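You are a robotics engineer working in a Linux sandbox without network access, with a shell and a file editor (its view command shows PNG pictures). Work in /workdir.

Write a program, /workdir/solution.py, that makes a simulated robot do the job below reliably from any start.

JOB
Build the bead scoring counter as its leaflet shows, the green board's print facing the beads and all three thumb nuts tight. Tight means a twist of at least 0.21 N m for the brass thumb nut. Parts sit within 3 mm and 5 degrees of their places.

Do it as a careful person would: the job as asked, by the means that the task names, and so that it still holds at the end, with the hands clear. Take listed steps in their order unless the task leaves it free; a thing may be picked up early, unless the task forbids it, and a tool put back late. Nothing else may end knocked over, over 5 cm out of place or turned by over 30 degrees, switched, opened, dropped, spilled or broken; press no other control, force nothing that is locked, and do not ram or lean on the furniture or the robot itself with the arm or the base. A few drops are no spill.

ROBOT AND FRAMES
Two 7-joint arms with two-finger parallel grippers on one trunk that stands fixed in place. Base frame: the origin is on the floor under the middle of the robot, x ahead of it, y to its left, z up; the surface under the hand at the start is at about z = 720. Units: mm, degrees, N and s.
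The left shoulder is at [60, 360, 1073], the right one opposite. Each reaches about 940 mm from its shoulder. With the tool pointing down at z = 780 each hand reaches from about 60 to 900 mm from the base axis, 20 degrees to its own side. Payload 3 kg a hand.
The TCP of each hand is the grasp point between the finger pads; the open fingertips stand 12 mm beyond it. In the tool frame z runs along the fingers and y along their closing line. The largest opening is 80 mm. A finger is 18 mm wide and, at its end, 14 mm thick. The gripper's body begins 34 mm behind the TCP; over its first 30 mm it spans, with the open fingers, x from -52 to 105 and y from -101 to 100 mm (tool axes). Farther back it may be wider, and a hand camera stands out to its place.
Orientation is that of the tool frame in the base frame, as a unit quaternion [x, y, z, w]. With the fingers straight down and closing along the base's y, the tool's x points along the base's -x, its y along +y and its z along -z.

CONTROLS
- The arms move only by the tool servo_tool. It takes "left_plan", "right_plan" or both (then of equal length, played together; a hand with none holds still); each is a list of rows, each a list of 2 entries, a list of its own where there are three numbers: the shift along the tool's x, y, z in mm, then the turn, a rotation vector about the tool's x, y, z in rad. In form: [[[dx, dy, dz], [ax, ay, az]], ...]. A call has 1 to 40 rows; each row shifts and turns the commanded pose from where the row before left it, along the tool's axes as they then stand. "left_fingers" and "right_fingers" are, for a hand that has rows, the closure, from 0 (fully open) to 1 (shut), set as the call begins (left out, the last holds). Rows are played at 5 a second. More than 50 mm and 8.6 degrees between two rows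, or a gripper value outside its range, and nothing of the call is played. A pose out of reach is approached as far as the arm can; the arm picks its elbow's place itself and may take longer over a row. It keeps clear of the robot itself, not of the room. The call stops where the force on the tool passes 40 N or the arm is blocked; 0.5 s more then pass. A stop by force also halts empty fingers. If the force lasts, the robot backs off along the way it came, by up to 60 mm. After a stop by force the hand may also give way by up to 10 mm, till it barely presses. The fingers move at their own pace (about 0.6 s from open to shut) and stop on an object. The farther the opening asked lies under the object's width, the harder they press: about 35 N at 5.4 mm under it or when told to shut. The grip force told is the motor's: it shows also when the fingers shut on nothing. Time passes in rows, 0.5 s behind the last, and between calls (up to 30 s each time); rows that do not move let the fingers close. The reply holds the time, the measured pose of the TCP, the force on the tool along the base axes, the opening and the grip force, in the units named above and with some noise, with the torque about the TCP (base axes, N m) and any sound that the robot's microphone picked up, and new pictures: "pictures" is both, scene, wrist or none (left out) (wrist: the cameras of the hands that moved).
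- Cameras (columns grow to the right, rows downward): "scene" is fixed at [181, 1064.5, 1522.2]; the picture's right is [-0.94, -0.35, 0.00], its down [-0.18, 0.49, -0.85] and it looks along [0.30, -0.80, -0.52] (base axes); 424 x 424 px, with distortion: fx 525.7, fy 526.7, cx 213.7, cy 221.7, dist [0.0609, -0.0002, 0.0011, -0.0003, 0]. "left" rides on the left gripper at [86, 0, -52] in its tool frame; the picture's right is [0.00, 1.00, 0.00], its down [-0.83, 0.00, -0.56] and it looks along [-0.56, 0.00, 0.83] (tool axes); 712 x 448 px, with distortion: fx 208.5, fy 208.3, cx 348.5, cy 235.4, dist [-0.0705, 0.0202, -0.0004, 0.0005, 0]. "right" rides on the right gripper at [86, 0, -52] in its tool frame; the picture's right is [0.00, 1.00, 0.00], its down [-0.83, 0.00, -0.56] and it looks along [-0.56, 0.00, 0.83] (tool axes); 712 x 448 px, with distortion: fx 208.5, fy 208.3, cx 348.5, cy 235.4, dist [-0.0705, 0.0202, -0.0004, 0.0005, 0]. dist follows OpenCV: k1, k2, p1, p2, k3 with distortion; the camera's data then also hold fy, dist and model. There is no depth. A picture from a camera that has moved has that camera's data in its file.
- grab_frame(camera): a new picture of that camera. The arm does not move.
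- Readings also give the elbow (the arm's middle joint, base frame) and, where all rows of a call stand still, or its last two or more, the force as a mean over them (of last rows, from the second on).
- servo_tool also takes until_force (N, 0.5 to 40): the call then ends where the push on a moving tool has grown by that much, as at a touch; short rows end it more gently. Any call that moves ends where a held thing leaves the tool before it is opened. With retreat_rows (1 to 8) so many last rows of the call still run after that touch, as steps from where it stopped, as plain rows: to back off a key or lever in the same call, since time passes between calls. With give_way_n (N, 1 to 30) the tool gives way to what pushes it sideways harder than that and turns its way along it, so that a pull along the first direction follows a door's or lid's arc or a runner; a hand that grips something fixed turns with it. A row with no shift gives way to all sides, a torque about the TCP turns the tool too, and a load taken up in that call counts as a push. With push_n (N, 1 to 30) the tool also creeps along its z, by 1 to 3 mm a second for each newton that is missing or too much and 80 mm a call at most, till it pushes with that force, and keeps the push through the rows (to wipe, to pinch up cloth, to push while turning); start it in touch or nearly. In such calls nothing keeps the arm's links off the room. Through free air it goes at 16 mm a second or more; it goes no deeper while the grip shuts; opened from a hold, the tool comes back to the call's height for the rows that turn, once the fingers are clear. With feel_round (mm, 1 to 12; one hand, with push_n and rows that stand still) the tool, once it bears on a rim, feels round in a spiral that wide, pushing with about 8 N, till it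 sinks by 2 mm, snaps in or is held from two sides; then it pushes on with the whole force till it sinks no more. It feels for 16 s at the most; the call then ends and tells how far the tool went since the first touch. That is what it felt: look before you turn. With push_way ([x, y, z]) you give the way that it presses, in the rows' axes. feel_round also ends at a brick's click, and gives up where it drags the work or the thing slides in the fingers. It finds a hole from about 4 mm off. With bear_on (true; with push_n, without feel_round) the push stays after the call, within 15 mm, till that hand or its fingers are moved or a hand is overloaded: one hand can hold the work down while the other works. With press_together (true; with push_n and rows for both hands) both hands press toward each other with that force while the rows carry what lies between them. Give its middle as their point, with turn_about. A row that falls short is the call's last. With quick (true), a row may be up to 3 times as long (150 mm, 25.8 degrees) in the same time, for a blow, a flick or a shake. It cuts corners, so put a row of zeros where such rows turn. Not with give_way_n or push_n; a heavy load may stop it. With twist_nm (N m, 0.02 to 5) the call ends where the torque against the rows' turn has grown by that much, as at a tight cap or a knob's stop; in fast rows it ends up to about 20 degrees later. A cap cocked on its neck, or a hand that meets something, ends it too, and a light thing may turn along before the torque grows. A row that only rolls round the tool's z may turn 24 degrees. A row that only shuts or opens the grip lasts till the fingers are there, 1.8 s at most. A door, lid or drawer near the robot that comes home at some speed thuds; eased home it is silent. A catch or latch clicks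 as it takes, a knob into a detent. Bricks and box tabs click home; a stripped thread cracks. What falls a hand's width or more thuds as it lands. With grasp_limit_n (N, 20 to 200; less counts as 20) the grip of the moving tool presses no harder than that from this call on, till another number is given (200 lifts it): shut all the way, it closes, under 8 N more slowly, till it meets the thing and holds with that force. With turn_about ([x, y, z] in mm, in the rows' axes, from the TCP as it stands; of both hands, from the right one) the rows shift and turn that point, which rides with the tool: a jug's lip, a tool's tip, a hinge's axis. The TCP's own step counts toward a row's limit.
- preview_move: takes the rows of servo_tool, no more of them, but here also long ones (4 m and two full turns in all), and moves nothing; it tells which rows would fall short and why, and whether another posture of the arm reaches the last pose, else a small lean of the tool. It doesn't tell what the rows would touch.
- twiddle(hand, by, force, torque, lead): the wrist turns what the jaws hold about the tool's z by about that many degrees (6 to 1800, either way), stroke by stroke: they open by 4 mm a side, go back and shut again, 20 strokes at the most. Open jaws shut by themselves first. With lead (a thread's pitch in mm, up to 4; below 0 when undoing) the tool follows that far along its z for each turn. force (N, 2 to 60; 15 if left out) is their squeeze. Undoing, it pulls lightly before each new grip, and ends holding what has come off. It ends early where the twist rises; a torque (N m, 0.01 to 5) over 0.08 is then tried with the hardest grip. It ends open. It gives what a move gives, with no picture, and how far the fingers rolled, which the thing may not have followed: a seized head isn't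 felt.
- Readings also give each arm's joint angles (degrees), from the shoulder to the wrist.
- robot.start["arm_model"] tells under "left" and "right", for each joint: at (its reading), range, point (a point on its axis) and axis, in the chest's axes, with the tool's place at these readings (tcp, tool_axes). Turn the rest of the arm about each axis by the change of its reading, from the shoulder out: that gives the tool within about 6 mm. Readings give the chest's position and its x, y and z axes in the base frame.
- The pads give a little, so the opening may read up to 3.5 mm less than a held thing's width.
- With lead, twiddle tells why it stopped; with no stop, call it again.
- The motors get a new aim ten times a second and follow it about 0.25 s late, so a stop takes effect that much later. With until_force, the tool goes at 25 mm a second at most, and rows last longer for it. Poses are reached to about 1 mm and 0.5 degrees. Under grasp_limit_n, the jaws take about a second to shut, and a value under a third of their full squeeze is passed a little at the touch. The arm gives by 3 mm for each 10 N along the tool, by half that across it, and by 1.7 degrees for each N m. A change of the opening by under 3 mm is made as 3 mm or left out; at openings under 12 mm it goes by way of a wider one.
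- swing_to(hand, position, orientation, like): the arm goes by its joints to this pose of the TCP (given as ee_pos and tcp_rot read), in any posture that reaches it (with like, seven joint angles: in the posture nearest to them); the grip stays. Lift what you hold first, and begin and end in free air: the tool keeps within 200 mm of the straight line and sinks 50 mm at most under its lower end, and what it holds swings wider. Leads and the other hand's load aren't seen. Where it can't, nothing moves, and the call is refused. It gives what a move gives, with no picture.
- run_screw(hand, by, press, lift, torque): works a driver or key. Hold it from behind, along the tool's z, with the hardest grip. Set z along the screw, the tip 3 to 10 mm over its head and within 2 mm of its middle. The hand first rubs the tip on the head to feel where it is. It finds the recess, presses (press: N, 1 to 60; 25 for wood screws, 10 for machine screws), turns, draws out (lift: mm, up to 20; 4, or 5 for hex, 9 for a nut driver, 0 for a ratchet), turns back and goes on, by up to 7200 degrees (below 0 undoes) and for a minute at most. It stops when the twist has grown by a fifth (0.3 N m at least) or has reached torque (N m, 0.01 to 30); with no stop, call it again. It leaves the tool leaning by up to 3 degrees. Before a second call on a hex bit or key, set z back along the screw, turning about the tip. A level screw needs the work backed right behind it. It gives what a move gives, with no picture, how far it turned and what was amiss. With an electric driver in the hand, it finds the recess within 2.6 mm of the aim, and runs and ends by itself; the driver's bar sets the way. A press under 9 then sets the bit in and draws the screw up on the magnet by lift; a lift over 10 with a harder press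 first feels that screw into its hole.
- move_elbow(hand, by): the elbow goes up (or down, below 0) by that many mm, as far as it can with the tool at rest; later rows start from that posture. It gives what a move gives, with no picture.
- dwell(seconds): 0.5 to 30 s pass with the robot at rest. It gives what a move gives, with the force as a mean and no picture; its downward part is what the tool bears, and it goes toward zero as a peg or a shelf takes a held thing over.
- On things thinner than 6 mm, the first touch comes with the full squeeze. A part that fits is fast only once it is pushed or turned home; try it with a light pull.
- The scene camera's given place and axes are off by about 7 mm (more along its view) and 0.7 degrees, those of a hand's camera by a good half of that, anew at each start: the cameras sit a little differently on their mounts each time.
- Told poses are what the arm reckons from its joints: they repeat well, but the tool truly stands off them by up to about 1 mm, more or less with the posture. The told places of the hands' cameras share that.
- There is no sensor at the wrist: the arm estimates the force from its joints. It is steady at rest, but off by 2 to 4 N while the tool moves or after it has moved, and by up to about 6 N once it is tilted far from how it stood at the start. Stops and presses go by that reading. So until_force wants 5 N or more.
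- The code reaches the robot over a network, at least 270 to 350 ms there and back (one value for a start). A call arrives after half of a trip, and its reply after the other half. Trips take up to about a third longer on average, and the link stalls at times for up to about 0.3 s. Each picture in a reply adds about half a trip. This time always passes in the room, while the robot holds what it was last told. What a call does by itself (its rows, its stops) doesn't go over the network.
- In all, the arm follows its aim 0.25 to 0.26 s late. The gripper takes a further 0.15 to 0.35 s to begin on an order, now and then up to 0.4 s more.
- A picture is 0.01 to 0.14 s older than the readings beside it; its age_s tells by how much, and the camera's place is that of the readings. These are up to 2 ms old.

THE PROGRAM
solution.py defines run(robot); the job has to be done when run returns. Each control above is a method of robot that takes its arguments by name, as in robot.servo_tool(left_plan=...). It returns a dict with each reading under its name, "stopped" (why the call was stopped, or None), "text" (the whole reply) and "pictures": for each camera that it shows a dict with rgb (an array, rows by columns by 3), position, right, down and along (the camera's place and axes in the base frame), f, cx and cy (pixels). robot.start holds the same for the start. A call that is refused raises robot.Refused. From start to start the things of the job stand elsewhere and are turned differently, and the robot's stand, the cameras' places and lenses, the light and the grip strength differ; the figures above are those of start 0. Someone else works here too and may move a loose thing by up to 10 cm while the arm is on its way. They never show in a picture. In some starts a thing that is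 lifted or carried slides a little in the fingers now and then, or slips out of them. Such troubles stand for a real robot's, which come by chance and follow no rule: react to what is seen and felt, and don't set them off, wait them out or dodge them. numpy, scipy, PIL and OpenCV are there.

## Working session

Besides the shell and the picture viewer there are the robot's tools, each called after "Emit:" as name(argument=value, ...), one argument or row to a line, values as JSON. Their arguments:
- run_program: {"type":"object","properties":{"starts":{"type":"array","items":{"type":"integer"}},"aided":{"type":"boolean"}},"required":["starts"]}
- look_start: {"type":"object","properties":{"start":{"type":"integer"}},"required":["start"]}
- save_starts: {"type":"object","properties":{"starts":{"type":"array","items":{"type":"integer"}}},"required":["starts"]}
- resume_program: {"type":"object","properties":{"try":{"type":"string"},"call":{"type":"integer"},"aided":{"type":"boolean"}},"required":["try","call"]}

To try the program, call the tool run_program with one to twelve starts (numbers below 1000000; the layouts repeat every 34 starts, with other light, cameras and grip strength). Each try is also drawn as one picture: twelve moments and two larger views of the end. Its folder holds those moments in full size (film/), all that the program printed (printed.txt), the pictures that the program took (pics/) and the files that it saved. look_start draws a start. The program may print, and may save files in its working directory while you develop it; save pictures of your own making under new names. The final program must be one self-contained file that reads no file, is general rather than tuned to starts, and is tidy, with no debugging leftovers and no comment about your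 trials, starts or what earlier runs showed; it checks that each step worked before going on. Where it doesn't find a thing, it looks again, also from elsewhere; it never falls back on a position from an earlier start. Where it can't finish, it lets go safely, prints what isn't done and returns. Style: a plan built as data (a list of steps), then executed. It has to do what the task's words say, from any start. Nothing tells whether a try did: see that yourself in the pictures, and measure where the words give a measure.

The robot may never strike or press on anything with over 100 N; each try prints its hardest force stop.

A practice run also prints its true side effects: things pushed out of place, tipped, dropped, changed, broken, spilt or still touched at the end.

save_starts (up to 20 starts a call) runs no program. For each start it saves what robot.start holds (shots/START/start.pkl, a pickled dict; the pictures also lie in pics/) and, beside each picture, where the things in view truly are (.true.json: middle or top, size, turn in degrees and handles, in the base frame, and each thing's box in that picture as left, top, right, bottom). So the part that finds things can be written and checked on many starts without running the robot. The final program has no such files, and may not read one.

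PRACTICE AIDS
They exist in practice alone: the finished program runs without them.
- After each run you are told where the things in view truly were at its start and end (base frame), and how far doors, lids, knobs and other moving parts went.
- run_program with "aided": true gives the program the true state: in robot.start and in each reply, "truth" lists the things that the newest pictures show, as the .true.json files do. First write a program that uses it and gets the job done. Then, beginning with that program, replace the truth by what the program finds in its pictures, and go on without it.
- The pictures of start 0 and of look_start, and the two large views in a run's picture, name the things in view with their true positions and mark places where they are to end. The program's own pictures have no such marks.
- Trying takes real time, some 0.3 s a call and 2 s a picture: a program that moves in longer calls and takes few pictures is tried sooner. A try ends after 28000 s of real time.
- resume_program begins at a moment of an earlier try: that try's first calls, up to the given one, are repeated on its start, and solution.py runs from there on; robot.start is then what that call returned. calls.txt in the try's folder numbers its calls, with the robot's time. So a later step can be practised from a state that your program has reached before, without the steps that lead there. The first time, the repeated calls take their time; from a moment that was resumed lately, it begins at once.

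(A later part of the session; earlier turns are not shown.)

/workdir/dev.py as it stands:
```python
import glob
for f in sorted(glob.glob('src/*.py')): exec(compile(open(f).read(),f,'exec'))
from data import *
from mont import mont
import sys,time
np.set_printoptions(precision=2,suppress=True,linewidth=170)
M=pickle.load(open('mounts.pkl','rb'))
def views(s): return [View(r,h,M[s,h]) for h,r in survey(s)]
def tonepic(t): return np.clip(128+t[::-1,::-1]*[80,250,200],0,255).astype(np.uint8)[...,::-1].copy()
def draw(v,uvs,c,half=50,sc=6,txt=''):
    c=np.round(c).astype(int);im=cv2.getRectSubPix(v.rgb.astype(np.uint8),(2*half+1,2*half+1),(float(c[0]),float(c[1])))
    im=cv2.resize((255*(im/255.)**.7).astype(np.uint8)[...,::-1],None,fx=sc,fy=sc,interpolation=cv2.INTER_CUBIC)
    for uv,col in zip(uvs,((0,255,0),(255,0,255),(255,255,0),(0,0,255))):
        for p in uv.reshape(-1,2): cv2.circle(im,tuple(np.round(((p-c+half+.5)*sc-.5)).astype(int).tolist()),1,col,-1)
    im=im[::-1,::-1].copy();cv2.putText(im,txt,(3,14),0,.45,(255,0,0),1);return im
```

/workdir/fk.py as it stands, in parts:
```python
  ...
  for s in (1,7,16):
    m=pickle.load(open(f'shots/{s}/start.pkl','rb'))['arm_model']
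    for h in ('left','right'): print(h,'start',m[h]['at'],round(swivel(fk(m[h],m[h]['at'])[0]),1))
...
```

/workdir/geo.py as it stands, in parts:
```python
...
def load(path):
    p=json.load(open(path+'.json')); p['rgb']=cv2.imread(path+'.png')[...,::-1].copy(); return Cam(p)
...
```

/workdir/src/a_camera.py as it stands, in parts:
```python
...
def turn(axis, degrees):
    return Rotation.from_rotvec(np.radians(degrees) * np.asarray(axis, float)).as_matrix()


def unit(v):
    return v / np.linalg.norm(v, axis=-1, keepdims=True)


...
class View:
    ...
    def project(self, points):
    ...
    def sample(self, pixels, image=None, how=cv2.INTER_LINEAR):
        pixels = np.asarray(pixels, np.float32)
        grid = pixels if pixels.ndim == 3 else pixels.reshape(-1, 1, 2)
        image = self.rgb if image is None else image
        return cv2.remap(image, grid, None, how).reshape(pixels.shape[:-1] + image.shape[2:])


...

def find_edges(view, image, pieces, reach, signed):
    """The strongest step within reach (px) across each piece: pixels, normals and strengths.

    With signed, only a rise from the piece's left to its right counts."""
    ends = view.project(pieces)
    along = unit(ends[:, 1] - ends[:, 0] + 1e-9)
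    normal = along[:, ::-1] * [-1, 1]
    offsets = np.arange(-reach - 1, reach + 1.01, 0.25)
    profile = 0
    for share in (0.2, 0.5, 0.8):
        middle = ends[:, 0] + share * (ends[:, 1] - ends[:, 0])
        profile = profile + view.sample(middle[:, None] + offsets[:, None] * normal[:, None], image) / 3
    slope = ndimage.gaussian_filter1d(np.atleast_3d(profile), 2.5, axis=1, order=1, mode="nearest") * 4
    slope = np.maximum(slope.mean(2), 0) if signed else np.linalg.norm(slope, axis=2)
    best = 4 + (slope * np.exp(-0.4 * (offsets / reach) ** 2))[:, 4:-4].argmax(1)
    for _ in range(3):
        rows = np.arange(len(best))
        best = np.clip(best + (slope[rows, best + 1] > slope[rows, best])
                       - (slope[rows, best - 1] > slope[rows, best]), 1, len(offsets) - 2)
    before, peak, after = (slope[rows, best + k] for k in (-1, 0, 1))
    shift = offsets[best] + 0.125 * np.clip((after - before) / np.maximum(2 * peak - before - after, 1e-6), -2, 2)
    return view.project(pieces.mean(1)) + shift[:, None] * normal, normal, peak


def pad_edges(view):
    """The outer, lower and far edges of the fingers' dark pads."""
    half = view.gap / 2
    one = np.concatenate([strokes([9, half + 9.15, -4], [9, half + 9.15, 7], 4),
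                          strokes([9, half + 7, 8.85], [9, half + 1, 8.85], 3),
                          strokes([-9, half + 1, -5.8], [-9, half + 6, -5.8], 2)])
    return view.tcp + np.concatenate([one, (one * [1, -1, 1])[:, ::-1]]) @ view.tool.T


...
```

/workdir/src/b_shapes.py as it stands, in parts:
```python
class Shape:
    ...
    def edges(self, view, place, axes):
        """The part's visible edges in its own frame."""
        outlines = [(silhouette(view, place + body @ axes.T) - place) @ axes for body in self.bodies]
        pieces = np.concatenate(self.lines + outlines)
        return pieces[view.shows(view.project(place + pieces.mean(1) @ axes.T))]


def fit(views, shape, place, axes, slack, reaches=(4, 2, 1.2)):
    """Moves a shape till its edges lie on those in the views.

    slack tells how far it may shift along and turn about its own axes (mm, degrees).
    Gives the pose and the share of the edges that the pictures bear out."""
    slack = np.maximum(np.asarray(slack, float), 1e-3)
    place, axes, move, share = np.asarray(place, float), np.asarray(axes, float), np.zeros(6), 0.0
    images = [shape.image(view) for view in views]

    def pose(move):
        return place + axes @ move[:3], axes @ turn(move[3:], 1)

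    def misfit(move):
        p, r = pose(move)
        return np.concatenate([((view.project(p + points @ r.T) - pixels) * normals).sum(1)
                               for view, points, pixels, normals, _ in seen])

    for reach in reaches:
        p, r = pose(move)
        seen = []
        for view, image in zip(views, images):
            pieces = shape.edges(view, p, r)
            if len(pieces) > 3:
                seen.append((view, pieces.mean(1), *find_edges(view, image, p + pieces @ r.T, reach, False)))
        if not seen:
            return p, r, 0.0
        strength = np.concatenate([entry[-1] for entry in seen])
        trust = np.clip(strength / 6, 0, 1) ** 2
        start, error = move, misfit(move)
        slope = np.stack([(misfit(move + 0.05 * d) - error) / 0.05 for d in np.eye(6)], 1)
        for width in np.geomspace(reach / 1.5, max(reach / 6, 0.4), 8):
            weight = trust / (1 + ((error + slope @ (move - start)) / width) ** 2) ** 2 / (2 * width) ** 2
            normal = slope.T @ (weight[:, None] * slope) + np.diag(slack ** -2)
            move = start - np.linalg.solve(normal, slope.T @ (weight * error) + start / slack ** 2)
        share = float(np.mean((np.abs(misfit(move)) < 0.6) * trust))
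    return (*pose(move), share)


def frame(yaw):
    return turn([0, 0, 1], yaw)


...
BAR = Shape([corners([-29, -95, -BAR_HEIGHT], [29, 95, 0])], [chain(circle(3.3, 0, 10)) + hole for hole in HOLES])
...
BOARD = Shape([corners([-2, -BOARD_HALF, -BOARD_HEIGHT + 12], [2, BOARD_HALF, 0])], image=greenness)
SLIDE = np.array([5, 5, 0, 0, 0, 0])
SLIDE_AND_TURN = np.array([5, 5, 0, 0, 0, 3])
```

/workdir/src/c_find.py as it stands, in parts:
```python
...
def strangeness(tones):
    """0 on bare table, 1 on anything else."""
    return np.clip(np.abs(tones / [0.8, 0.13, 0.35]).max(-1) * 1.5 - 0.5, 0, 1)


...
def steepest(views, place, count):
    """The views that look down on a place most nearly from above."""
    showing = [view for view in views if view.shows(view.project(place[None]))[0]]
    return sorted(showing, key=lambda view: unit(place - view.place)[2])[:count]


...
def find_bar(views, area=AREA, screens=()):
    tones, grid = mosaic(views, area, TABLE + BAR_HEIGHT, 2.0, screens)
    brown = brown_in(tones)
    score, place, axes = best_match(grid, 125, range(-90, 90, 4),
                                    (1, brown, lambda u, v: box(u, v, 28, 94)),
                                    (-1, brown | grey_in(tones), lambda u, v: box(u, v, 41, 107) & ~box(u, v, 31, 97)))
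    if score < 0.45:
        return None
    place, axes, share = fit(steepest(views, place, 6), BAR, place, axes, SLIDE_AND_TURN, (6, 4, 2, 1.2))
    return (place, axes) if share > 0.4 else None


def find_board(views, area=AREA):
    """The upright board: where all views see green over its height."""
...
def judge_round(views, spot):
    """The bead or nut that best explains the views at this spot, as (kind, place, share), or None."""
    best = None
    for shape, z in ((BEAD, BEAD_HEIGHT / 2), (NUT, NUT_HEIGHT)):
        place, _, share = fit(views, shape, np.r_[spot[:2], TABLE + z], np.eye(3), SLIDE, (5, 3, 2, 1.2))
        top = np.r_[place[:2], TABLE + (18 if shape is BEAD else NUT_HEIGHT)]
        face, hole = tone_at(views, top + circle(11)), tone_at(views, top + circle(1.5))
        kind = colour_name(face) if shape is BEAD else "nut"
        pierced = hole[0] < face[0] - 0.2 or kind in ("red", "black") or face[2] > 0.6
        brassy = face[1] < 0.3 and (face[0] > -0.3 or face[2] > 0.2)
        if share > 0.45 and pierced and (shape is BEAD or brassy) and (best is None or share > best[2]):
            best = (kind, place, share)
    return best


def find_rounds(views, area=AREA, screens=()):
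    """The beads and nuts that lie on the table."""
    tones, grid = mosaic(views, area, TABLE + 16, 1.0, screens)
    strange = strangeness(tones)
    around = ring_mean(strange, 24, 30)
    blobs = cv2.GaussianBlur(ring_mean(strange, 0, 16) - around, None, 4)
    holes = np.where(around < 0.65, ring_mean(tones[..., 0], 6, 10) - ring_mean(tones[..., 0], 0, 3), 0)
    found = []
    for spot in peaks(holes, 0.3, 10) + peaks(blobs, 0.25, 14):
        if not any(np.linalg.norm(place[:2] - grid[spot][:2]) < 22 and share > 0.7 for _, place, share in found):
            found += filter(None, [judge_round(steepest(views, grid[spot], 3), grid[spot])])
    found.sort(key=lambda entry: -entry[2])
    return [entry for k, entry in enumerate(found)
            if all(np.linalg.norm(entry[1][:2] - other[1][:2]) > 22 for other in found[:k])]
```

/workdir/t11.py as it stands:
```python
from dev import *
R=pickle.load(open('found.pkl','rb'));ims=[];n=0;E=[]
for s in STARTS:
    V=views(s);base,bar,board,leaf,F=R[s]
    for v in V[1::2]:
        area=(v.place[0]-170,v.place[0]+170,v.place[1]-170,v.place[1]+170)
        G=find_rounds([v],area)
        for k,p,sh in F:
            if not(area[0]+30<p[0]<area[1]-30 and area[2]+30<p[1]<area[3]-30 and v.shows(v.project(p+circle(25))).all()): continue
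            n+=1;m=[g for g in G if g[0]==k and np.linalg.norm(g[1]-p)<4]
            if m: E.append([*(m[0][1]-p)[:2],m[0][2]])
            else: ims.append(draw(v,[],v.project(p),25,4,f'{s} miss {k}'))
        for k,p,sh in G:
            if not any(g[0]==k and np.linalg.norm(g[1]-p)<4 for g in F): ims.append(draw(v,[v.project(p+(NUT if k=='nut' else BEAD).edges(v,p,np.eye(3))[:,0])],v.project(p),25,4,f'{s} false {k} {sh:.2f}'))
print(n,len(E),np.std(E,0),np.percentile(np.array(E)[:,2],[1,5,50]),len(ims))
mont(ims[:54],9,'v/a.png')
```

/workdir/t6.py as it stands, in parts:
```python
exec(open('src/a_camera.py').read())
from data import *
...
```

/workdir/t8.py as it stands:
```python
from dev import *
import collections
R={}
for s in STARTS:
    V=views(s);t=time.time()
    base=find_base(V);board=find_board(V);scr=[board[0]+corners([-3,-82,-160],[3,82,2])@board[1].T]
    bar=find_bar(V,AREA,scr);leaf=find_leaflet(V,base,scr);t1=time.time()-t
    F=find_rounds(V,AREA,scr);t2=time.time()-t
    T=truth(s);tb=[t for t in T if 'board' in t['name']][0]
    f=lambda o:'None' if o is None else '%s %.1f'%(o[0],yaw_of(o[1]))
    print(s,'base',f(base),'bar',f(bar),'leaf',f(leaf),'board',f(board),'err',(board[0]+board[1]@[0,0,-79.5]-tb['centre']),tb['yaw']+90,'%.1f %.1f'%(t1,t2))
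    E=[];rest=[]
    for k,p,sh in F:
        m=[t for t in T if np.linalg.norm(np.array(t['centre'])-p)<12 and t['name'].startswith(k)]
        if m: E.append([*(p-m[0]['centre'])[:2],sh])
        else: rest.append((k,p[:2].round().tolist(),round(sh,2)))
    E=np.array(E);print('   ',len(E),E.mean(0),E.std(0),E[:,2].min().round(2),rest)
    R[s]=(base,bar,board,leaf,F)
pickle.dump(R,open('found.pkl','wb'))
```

View /workdir/v/a.png

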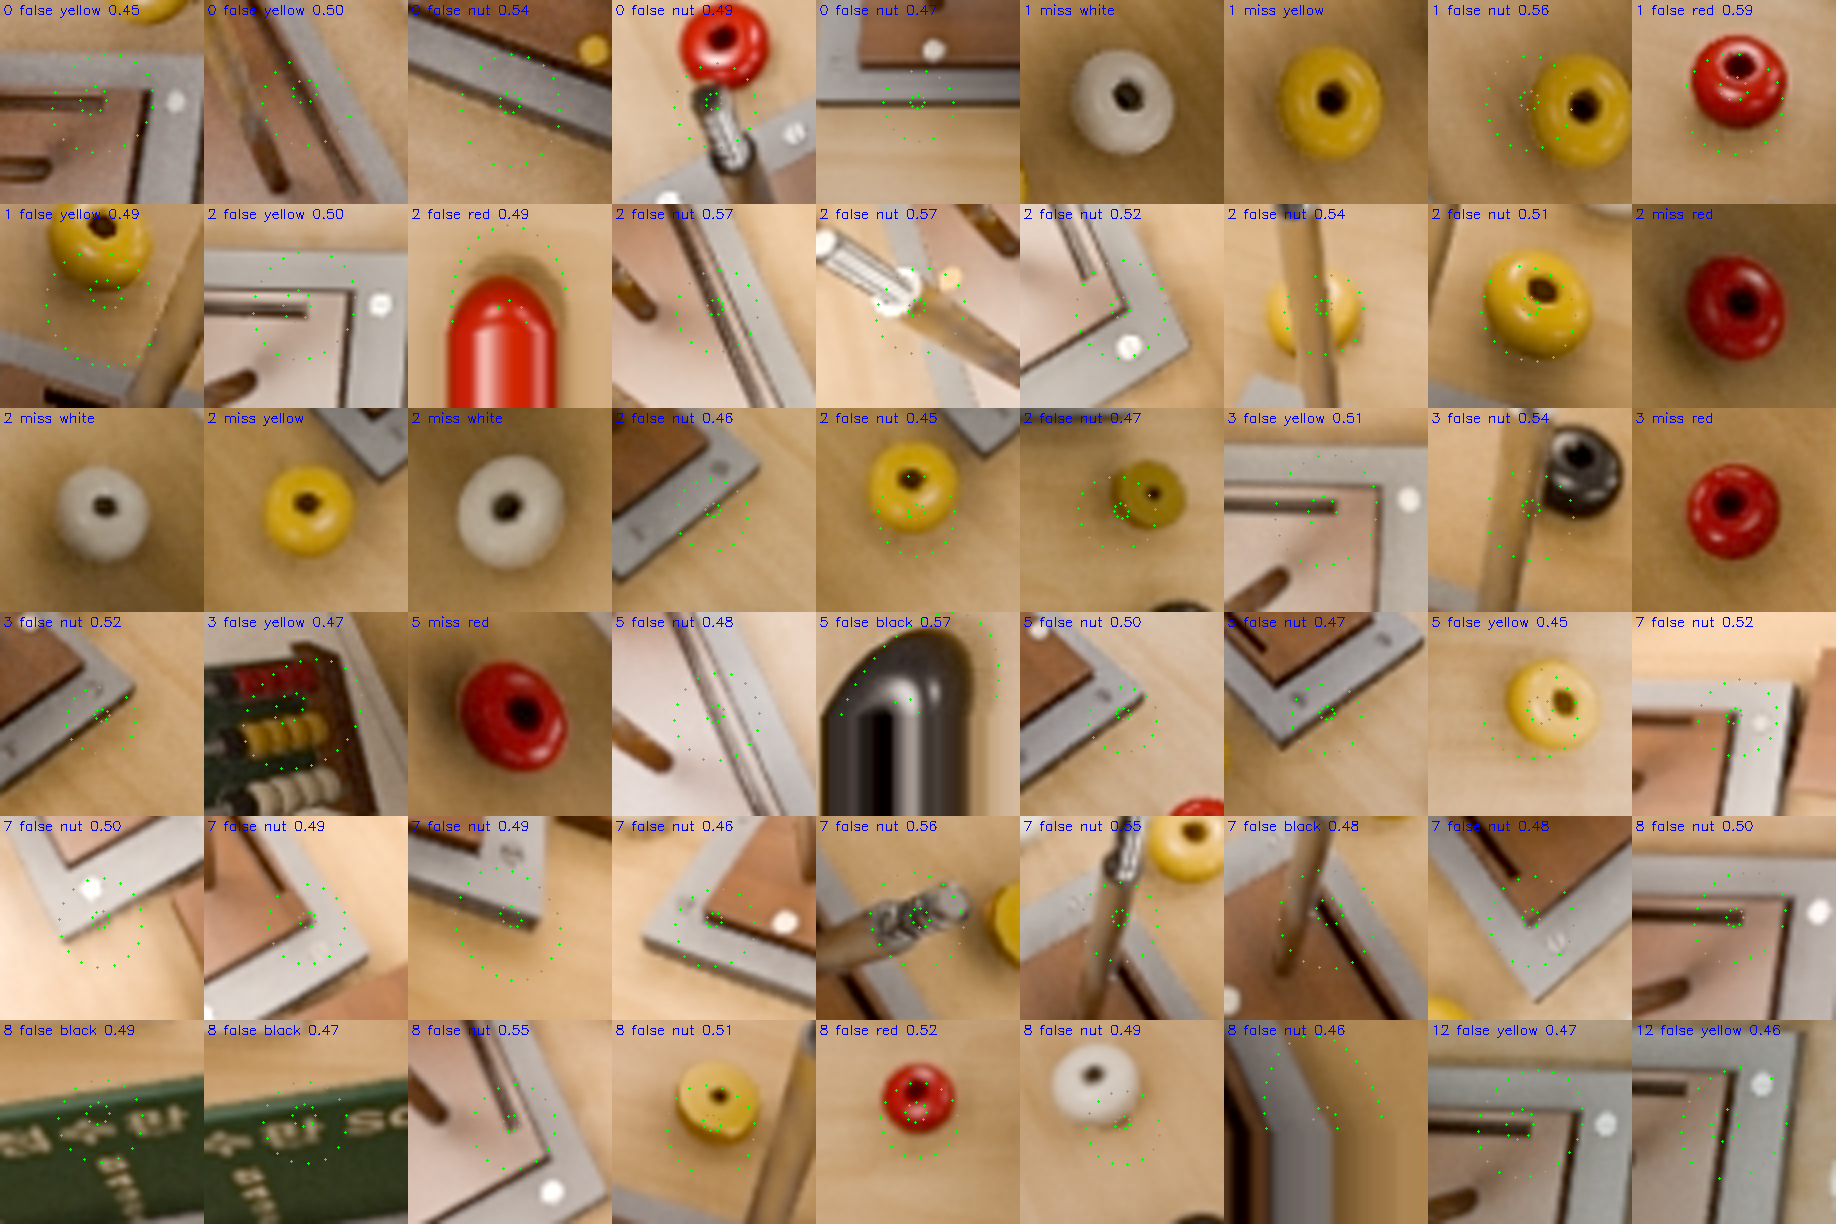

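```bash
cd /workdir; python3 - <<'E'
s=open('src/b_shapes.py').read()
a=s.index('def fit(');b=s.index('def frame(')
s=s[:a]+'''def fit(views, shape, place, axes, slack, reaches=(4, 2, 1.2)):
    """Moves a shape till its edges lie on those in the views.

    slack tells how far it may shift along and turn about its own axes (mm, degrees).
    Gives the pose and the share of the edges that the pictures bear out."""
    slack = np.maximum(np.asarray(slack, float), 1e-3)
    place, axes, move = np.asarray(place, float), np.asarray(axes, float), np.zeros(6)
    images = [shape.image(view) for view in views]

    def pose(move):
        return place + axes @ move[:3], axes @ turn(move[3:], 1)

    def misfit(move):
        p, r = pose(move)
        return np.concatenate([((view.project(p + points @ r.T) - pixels) * normals).sum(1)
                               for view, points, pixels, normals, _ in seen])

    for reach in (*reaches, None):
        p, r = pose(move)
        seen = []
        for view, image in zip(views, images):
            pieces = shape.edges(view, p, r)
            if len(pieces) > 5:
                seen.append((view, pieces.mean(1), *find_edges(view, image, p + pieces @ r.T, reach or 3, False)))
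        if not seen:
            return p, r, 0.0
        trust = np.clip(np.concatenate([entry[-1] for entry in seen]) / 5, 0, 1) ** 2
        start, error = move, misfit(move)
        if reach is None:
            return p, r, float(np.mean((np.abs(error) < 0.8) * trust))
        slope = np.stack([(misfit(move + 0.05 * d) - error) / 0.05 for d in np.eye(6)], 1)
        for width in np.geomspace(reach, max(reach / 4, 0.5), 8):
            weight = trust / (1 + ((error + slope @ (move - start)) / width) ** 2) ** 2 / (1.5 * width) ** 2
            normal = slope.T @ (weight[:, None] * slope) + np.diag(slack ** -2)
            move = start - np.linalg.solve(normal, slope.T @ (weight * error) + start / slack ** 2)


'''+s[b:]
s=s.replace("SLIDE = np.array([5, 5,","SLIDE = np.array([8, 8,").replace("SLIDE_AND_TURN = np.array([5, 5,","SLIDE_AND_TURN = np.array([8, 8,")
open('src/b_shapes.py','w').write(s)
s=open('src/c_find.py').read()
s=s.replace('''    """0 on bare table, 1 on anything else."""
    return np.clip(np.abs(tones / [0.8, 0.13, 0.35]).max(-1) * 1.5 - 0.5, 0, 1)
''','''    """0 on bare table, lit or shaded, 1 on anything else."""
    shade = np.clip(-tones[..., :1], 0, 0.7)
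    off = tones - np.clip(tones, shade * [-1, 0, 0], shade * [0, 0.15, 0.8])
    return np.clip(np.abs(off / [0.5, 0.12, 0.3]).max(-1) * 1.5 - 0.5, 0, 1)
''')
s=s.replace("around < 0.65","around < 0.75").replace("SLIDE, (5, 3, 2, 1.2))","SLIDE, (7, 4, 2, 1.2))")
open('src/c_find.py','w').write(s)
E
python3 t8.py | cut -c1-220;python3 t11.py
```

```text
0 base [650.1   11.54 740.  ] -0.1 bar [ 666.78 -210.86  734.  ] -1.4 leaf [884.1   17.54 722.  ] -2.1 board [ 771.92 -233.5   880.11] 2.4 err [ 1.45 -2.31 -2.35] 1.0 2.6 10.2
    15 [-0.09 -0.18  0.81] [0.69 0.39 0.09] 0.63 [('nut', [506.0, -82.0], 0.87), ('nut', [808.0, -57.0], 0.84)]
1 base [ 600.08 -138.24  740.  ] -0.1 bar [ 614.83 -358.17  734.  ] 1.6 leaf [ 836.08 -146.24  722.  ] -0.1 board [ 765.44 -368.19  882.38] 12.2 err [ 1.24 -0.16  0.03] 11.0 2.6 8.1
    15 [ 0.3  -0.28  0.81] [0.44 0.81 0.09] 0.64 [('nut', [392.0, -148.0], 0.93), ('nut', [395.0, -277.0], 0.82), ('nut', [525.0, -256.0], 0.8)]
2 base [599.98 -38.34 740.  ] 0.1 bar [ 672.05 -273.77  734.  ] 6.0 leaf [847.98 -66.34 722.  ] 2.1 board [ 756.86 -280.57  881.  ] -2.7 err [ 1.38 -0.65 -1.42] -4.0 2.3 8.1
    15 [ 0.35 -0.5   0.8 ] [0.38 0.49 0.06] 0.7 [('nut', [473.0, -331.0], 0.8), ('nut', [523.0, -156.0], 0.7), ('nut', [558.0, -219.0], 0.7), ('nut', [628.0, -132.0], 0.45)]
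3 base [600.44 -87.46 740.  ] 0.1 bar [ 631.06 -306.67  734.  ] -8.7 leaf [848.44 -99.46 722.  ] 0.1 board [ 770.1  -313.9   881.79] 11.0 err [ 1.63 -1.19 -0.63] 10.0 2.4 8.3
    15 [0.48 0.27 0.84] [0.49 0.36 0.06] 0.75 [('nut', [514.0, -286.0], 0.95), ('nut', [464.0, -116.0], 0.91), ('nut', [526.0, -37.0], 0.65)]
5 base [599.68 -88.01 740.  ] 0.0 bar [ 617.69 -300.09  734.  ] 10.8 leaf [835.68 -98.01 722.  ] 0.0 board [ 702.92 -327.98  881.07] -0.2 err [ 0.4  -0.99 -1.31] -1.0 2.4 7.8
    15 [-0.23  0.09  0.8 ] [0.5  0.54 0.08] 0.64 [('nut', [518.0, -256.0], 0.91), ('nut', [509.0, -78.0], 0.82), ('nut', [711.0, -143.0], 0.78)]
7 base [699.5   12.34 740.  ] -0.0 bar [ 719.38 -206.02  734.  ] -5.0 leaf [925.5  118.34 722.  ] -2.0 board [ 860.58 -216.73  880.72] 17.0 err [ 1.22 -0.27 -1.63] 15.0 2.4 9.4
    15 [-0.28  0.11  0.82] [0.36 0.48 0.06] 0.67 [('nut', [645.0, -228.0], 0.87), ('nut', [475.0, -68.0], 0.84), ('nut', [791.0, -23.0], 0.64)]
8 base [599.79  11.75 740.  ] -0.2 bar [418.8  -92.94 734.  ] -17.6 leaf [839.79  17.75 722.  ] -0.2 board [ 735.05 -219.38  880.61] 10.0 err [ 1.29 -1.67 -1.78] 9.0 2.5 8.7
    15 [0.12 0.13 0.84] [0.39 0.61 0.09] 0.67 [('nut', [628.0, -258.0], 0.93), ('nut', [538.0, -199.0], 0.68), ('nut', [685.0, -33.0], 0.62)]
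12 base [599.96  11.79 740.  ] 0.0 bar [ 703.  -197.5  734. ] -2.9 leaf [851.96  25.79 722.  ] 0.0 board [ 780.7  -140.69  880.86] 4.4 err [ 1.32 -0.39 -1.51] 3.0 2.5 8.3
    15 [ 0.22 -0.58  0.85] [0.33 0.4  0.07] 0.7 [('nut', [448.0, -259.0], 0.93), ('nut', [524.0, -103.0], 0.88), ('nut', [596.0, -138.0], 0.79)]
13 base [599.62  12.18 740.  ] -0.0 bar [ 651.16 -219.67  734.  ] -0.8 leaf [823.62 -47.82 722.  ] -0.0 board [ 748.26 -181.35  878.8 ] 14.1 err [ 2.45 -1.26 -3.58] 13.0 2.4 8.1
    15 [-0.13  0.15  0.8 ] [0.3  0.64 0.09] 0.63 [('nut', [468.0, -71.0], 0.84), ('nut', [488.0, -236.0], 0.81), ('nut', [407.0, -50.0], 0.78)]
16 base [699.77 -38.59 740.  ] -0.1 bar [ 713.95 -275.88  734.  ] -4.8 leaf [ 939.77 -130.59  722.  ] 1.9 board [ 843.58 -250.55  879.57] -11.6 err [ 1.13 -0.29 -2.85] -13.0 2.6 9.3
    15 [-0.29 -0.44  0.8 ] [0.4  0.56 0.08] 0.64 [('nut', [620.0, -279.0], 0.97), ('nut', [459.0, -258.0], 0.94), ('nut', [480.0, -86.0], 0.83)]
19 base [ 649.94 -137.65  740.  ] 0.0 bar [ 683.48 -352.91  734.  ] 12.8 leaf [ 889.94 -205.65  722.  ] -2.0 board [ 792.3  -358.    881.55] 18.2 err [ 1.53 -1.29 -0.76] 17.0 2.4 8.3
    15 [0.23 0.03 0.83] [0.4  0.36 0.07] 0.7 [('nut', [552.0, -428.0], 0.89), ('nut', [766.0, -124.0], 0.83), ('nut', [729.0, -184.0], 0.82)]
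24 base [650.23 -38.47 740.  ] -0.0 bar [ 652.81 -267.3   734.  ] -4.8 leaf [894.23 -42.47 722.  ] -0.0 board [ 823.95 -282.55  880.91] 6.3 err [ 1.58 -1.16 -1.5 ] 5.0 2.5 9.2
    15 [ 0.43 -0.4   0.84] [0.47 0.58 0.05] 0.72 [('nut', [483.0, 30.0], 0.91), ('nut', [432.0, -31.0], 0.72), ('nut', [569.0, -46.0], 0.66)]
262 256 [0.38 0.47 0.11] [0.54 0.64 0.83] 84
```

View /workdir/v/a.png

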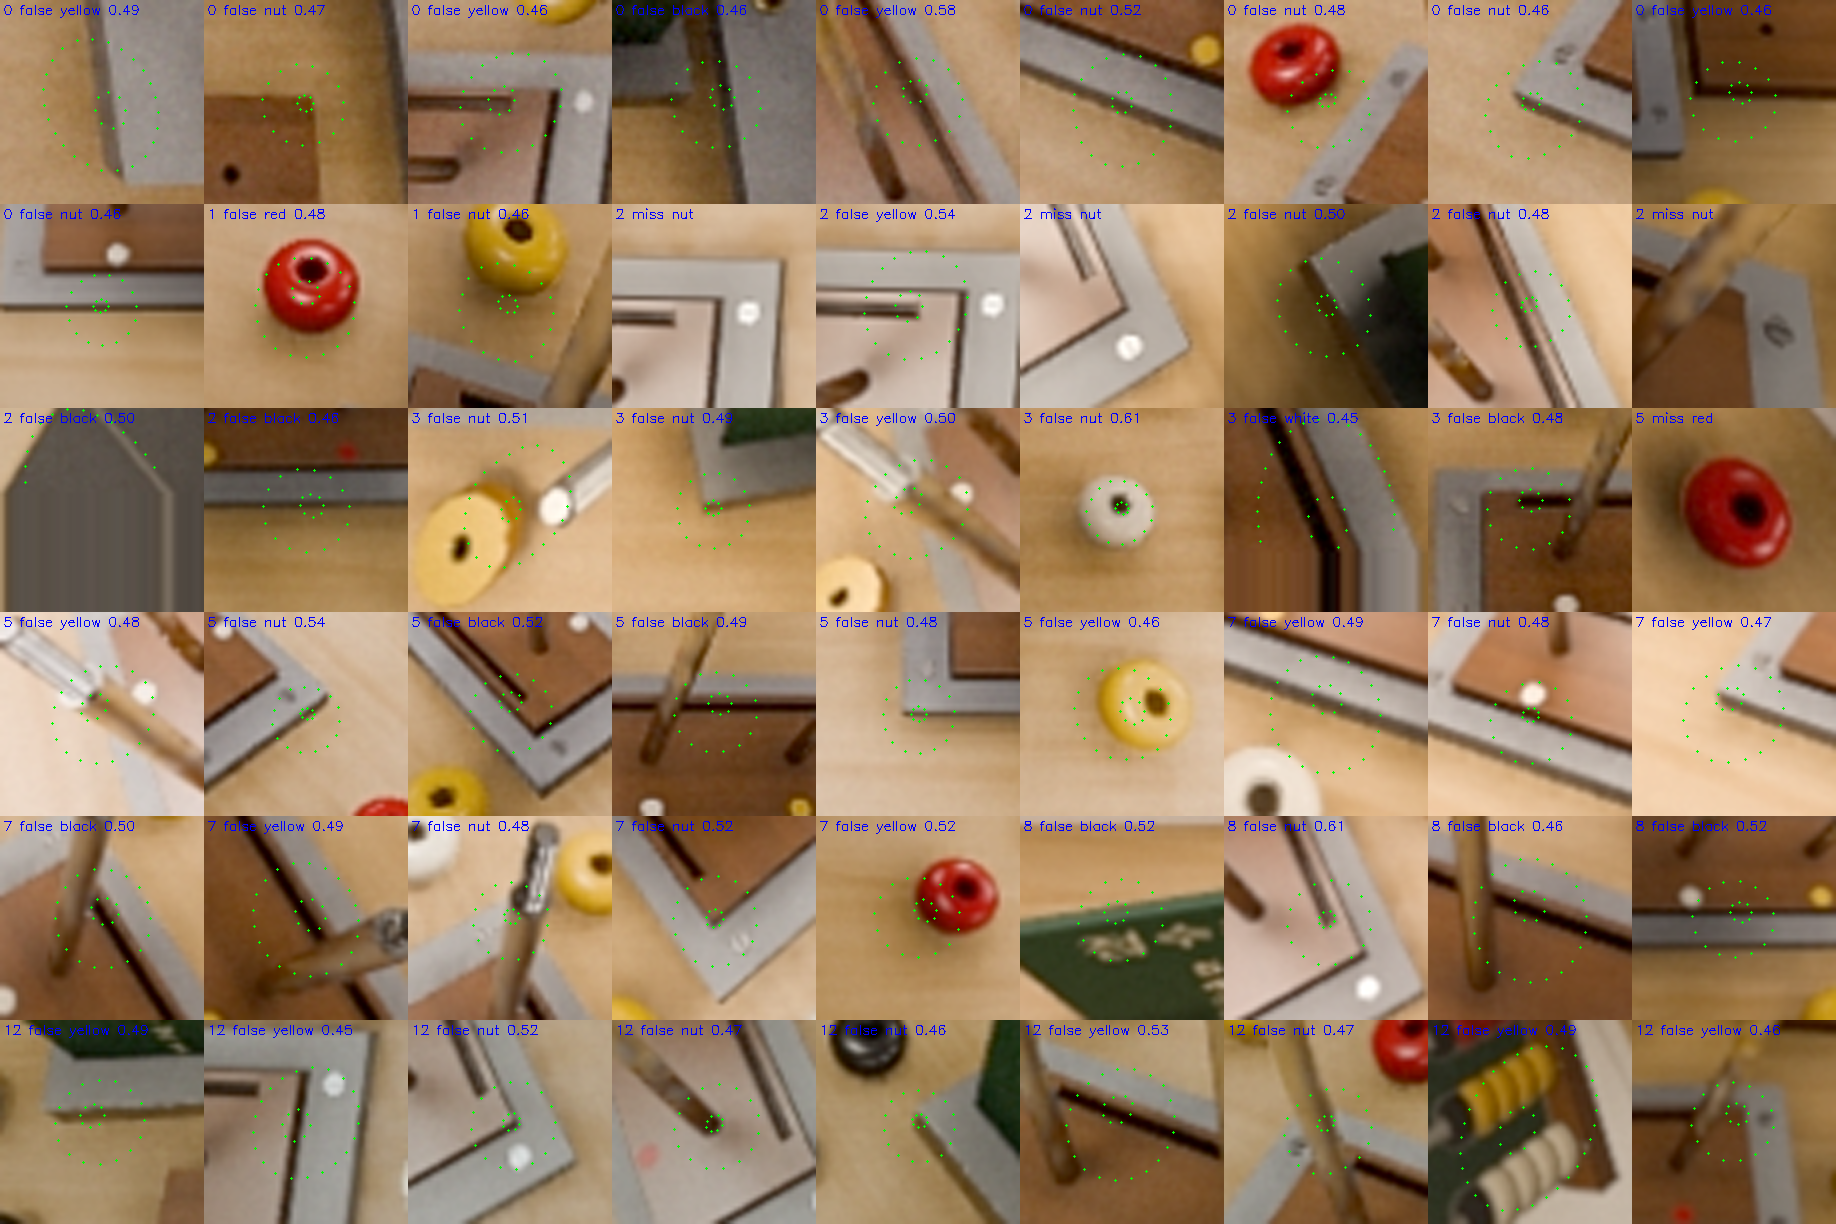

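```bash
cd /workdir; python3 - <<'E'
s=open('src/a_camera.py').read()
a=s.index('def find_edges');b=s.index('def pad_edges')
s=s[:a]+'''def find_edges(view, image, pieces, reach, signed=False):
    """The strongest step along each piece within reach (pixels) of it: pixels, normals and strengths.

    With signed, only a rise from the piece's left to its right counts."""
    ends, middle = view.project(pieces), view.project(pieces.mean(1))
    along = unit(ends[:, 1] - ends[:, 0] + 1e-9)
    normal = along[:, ::-1] * [-1, 1]
    offsets = np.arange(-reach - 1, reach + 1.01, 0.25)
    line = middle[:, None] + offsets[:, None] * normal[:, None]
    profiles = [np.atleast_3d(view.sample(line + k * along[:, None], image)) for k in (-1, 0, 1)]
    across = 4 * ndimage.gaussian_filter1d(sum(profiles) / 3, 2.5, axis=1, order=1, mode="nearest")
    aslant = ndimage.gaussian_filter1d((profiles[2] - profiles[0]) / 2, 2.5, axis=1, mode="nearest")
    step = np.maximum(across.mean(2), 0) if signed else np.linalg.norm(across, axis=2)
    clean = np.maximum(step - 1.3 * np.linalg.norm(aslant, axis=2), 0)
    rows = np.arange(len(pieces))
    best = 4 + (clean * np.exp(-0.4 * (offsets / reach) ** 2))[:, 4:-4].argmax(1)
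    for _ in range(3):
        best = best + np.argmax([step[rows, best + k] for k in (-1, 0, 1)], 0) - 1
    before, peak, after = (step[rows, best + k] for k in (-1, 0, 1))
    shift = offsets[best] + 0.125 * np.clip((after - before) / np.maximum(2 * peak - before - after, 1e-6), -2, 2)
    return middle + shift[:, None] * normal, normal, clean[rows, best]


'''+s[b:]
open('src/a_camera.py','w').write(s)
s=open('src/b_shapes.py').read()
s=s.replace("reach or 3, False)))","reach or 3)))").replace("for entry in seen]) / 5, 0, 1) ** 2","for entry in seen]) / 4, 0, 1) ** 2")
s=s.replace('''def frame(''','''def best_fit(views, shape, places, axes, slack, reaches=(4, 2, 1.2)):
    return max((fit(views, shape, place, axes, slack, reaches) for place in places), key=lambda result: result[2])


def frame(''')
open('src/b_shapes.py','w').write(s)
s=open('src/c_find.py').read()
s=s.replace("place, axes, share = fit(steepest(views, place, 6), BAR, place, axes, SLIDE_AND_TURN, (6, 4, 2, 1.2))","""place, axes, share = best_fit(steepest(views, place, 5), BAR, [place + k * axes[:, 1] for k in range(-12, 13, 4)],
                                  axes, SLIDE_AND_TURN, (6, 4, 2, 1.2))
    print(share)""")
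open('src/c_find.py','w').write(s)
E
python3 t8.py | cut -c1-220 | sed 's/leaf.*err//';python3 t11.py
```

```text
0.9301890730857849
0 base [650.07  11.55 740.  ] -0.1 bar [ 666.8  -210.76  734.  ] -1.4  [ 1.46 -2.31 -2.39] 1.0 2.7 10.2
    15 [-0.11 -0.18  0.8 ] [0.72 0.38 0.09] 0.63 [('nut', [808.0, -57.0], 0.87), ('nut', [506.0, -82.0], 0.84)]
0.9624699950218201
1 base [ 600.09 -138.32  740.  ] -0.0 bar [ 614.9 -358.1  734. ] 1.6  [ 1.26 -0.12 -0.02] 11.0 2.4 7.6
    15 [ 0.3  -0.28  0.8 ] [0.44 0.81 0.08] 0.65 [('nut', [392.0, -148.0], 0.93), ('nut', [395.0, -277.0], 0.82), ('nut', [525.0, -256.0], 0.8)]
0.9401906728744507
2 base [599.99 -38.35 740.  ] 0.1 bar [ 672.02 -273.67  734.  ] 6.0  [ 1.38 -0.64 -1.45] -4.0 2.5 8.5
    15 [ 0.36 -0.51  0.8 ] [0.38 0.5  0.07] 0.66 [('nut', [473.0, -331.0], 0.8), ('nut', [558.0, -219.0], 0.73), ('nut', [523.0, -156.0], 0.72)]
0.9636040329933167
3 base [600.43 -87.46 740.  ] 0.1 bar [ 629.92 -314.24  734.  ] -8.7  [ 1.68 -1.2  -0.81] 10.0 2.7 8.5
    15 [0.49 0.26 0.84] [0.49 0.37 0.06] 0.76 [('nut', [514.0, -286.0], 0.95), ('nut', [464.0, -116.0], 0.9), ('nut', [526.0, -37.0], 0.65)]
0.9690685272216797
5 base [599.69 -88.03 740.  ] -0.0 bar [ 621.87 -321.75  734.  ] 10.8  [ 0.38 -0.95 -1.35] -1.0 2.6 7.6
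    15 [-0.22  0.07  0.79] [0.5  0.52 0.09] 0.62 [('nut', [518.0, -256.0], 0.86), ('nut', [509.0, -78.0], 0.8), ('nut', [711.0, -143.0], 0.75)]
0.9013264775276184
7 base [699.51  12.35 740.  ] 0.0 bar [ 719.35 -205.99  734.  ] -5.0  [ 1.23 -0.25 -1.69] 15.0 2.5 9.1
    15 [-0.27  0.1   0.83] [0.36 0.48 0.05] 0.74 [('nut', [645.0, -228.0], 0.86), ('nut', [475.0, -68.0], 0.79), ('nut', [791.0, -23.0], 0.72)]
0.8584793210029602
8 base [599.79  11.74 740.  ] -0.2 bar [418.8  -92.99 734.  ] -17.5  [ 1.31 -1.71 -1.79] 9.0 2.5 8.8
    15 [0.13 0.13 0.83] [0.39 0.6  0.09] 0.65 [('nut', [628.0, -258.0], 0.89), ('nut', [538.0, -199.0], 0.71), ('nut', [685.0, -33.0], 0.61)]
0.9526455402374268
12 base [599.96  11.78 740.  ] 0.0 bar [ 702.87 -197.54  734.  ] -3.0  [ 1.39 -0.42 -1.56] 3.0 2.6 8.5
    15 [ 0.21 -0.59  0.86] [0.33 0.39 0.07] 0.71 [('nut', [448.0, -259.0], 0.92), ('nut', [524.0, -103.0], 0.87), ('nut', [596.0, -138.0], 0.82)]
0.9551810026168823
13 base [599.61  12.17 740.  ] -0.0 bar [ 651.21 -219.62  734.  ] -0.8  [ 2.58 -1.15 -3.64] 13.0 2.5 6.9
    15 [-0.13  0.13  0.81] [0.28 0.61 0.08] 0.66 [('nut', [488.0, -236.0], 0.86), ('nut', [468.0, -71.0], 0.83), ('nut', [407.0, -50.0], 0.78)]
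0.8611547946929932
16 base [699.81 -38.62 740.  ] -0.0 bar [ 713.94 -275.82  734.  ] -4.8  [ 1.17 -0.31 -2.88] -13.0 1.8 7.9
    15 [-0.28 -0.44  0.8 ] [0.41 0.57 0.08] 0.63 [('nut', [620.0, -279.0], 0.93), ('nut', [459.0, -258.0], 0.92), ('nut', [480.0, -87.0], 0.83)]
0.9185433983802795
19 base [ 649.93 -137.66  740.  ] 0.0 bar [ 683.5  -352.92  734.  ] 12.8  [ 1.46 -1.24 -0.72] 17.0 2.6 8.1
    15 [0.24 0.03 0.84] [0.4  0.37 0.07] 0.72 [('nut', [552.0, -428.0], 0.9), ('nut', [729.0, -184.0], 0.82), ('nut', [766.0, -124.0], 0.76)]
0.9586632251739502
24 base [650.22 -38.46 740.  ] -0.0 bar [ 652.77 -267.22  734.  ] -4.8  [ 1.58 -1.16 -1.58] 5.0 2.4 8.7
    15 [ 0.43 -0.39  0.85] [0.46 0.58 0.05] 0.77 [('nut', [483.0, 30.0], 0.92), ('nut', [432.0, -31.0], 0.75), ('nut', [569.0, -46.0], 0.66)]
259 256 [0.38 0.47 0.11] [0.57 0.65 0.83] 6
```

View /workdir/v/a.png

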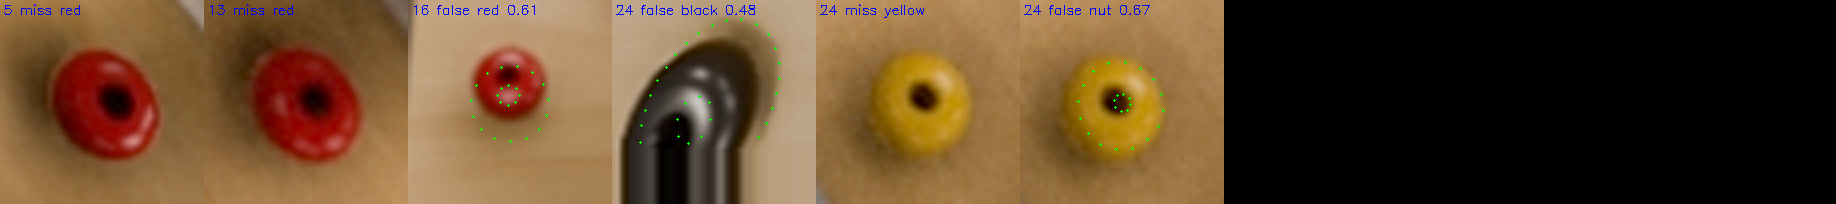

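```bash
cd /workdir; python3 - <<'E'
s=open('src/c_find.py').read()
s=s.replace("    print(share)\n","").replace("range(-12, 13, 4)","range(-25, 26, 5)").replace("return (place, axes) if share > 0.4 else None\n\n\ndef find_board","return (place, axes) if share > 0.55 else None\n\n\ndef find_board")
open('src/c_find.py','w').write(s)
import pickle,json
st=pickle.load(open('shots/0/start.pkl','rb'))
print([k for k in st]);print(json.dumps(st['arm_model'])); 
import numpy as np
print(np.array([pickle.load(open(f'shots/{s}/start.pkl','rb'))['chest position'] for s in range(34)]).std(0))
E
grep -h -i -A3 "preview" runs/0*/printed.txt | head -20
```

```text
['stopped', 'text', 'time_s', 'left_ee_pos', 'left_tcp_rot', 'left_force', 'left_wrist_torque', 'left_finger_gap', 'left_gripper_force', 'left_joint angles', 'left_elbow', 'right_ee_pos', 'right_tcp_rot', 'right_force', 'right_wrist_torque', 'right_finger_gap', 'right_gripper_force', 'right_joint angles', 'right_elbow', 'chest position', 'chest axes', 'pictures', 'arm_model']
{"left": {"at": [11.03, 1.26, 4.62, 131.76, -0.13, 46.98, 15.75], "range": [[-164.0, 164.0], [-99.0, 99.0], [-164.0, 164.0], [6.0, 174.0], [-164.0, 164.0], [-33.0, 179.0], [-209.0, 119.0]], "point": [[60.0, 360.0, 0.0], [60.0, 360.0, 0.0], [66.8, 358.7, 315.9], [146.3, 336.4, 314.1], [470.7, 245.1, 112.4], [470.7, 245.1, 112.4], [555.4, 221.2, 5.4]], "axis": [[0.0, 0.0, -1.0], [0.1914, 0.9815, 0.0], [-0.0216, 0.0042, -0.9998], [0.2698, 0.9629, -0.0018], [-0.7037, 0.1984, 0.6823], [0.2713, 0.9625, -0.0001], [0.0001, 0.0001, 1.0]], "slides": [false, false, false, false, false, false, false], "tcp": [555.4, 221.2, -94.6], "tool_axes": [[-1.0, -0.0001, 0.0001], [-0.0001, 1.0, -0.0001], [-0.0001, -0.0001, -1.0]]}, "right": {"at": [12.08, 16.77, 4.3, 103.57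, -1.48, 59.63, 17.0], "range": [[-164.0, 164.0], [-99.0, 99.0], [-164.0, 164.0], [6.0, 174.0], [-164.0, 164.0], [-33.0, 179.0], [-209.0, 119.0]], "point": [[60.0, -360.0, 0.0], [60.0, -360.0, 0.0], [149.1, -340.9, 302.6], [224.9, -318.4, 278.8], [582.5, -211.7, 156.4], [582.5, -211.7, 156.4], [666.9, -186.1, 49.6]], "axis": [[0.0, 0.0, 1.0], [-0.2093, 0.9779, 0.0], [0.2821, 0.0604, 0.9575], [-0.279, 0.9601, 0.0217], [0.8262, 0.2514, -0.5042], [-0.2915, 0.9566, -0.0006], [0.0016, -0.0001, -1.0]], "slides": [false, false, false, false, false, false, false], "tcp": [667.0, -186.1, -50.4], "tool_axes": [[-1.0, 0.0009, -0.0016], [0.0009, 1.0, -0.0001], [0.0016, -0.0001, -1.0]]}}
[0.10510334 0.0922611  0.09719242]
```

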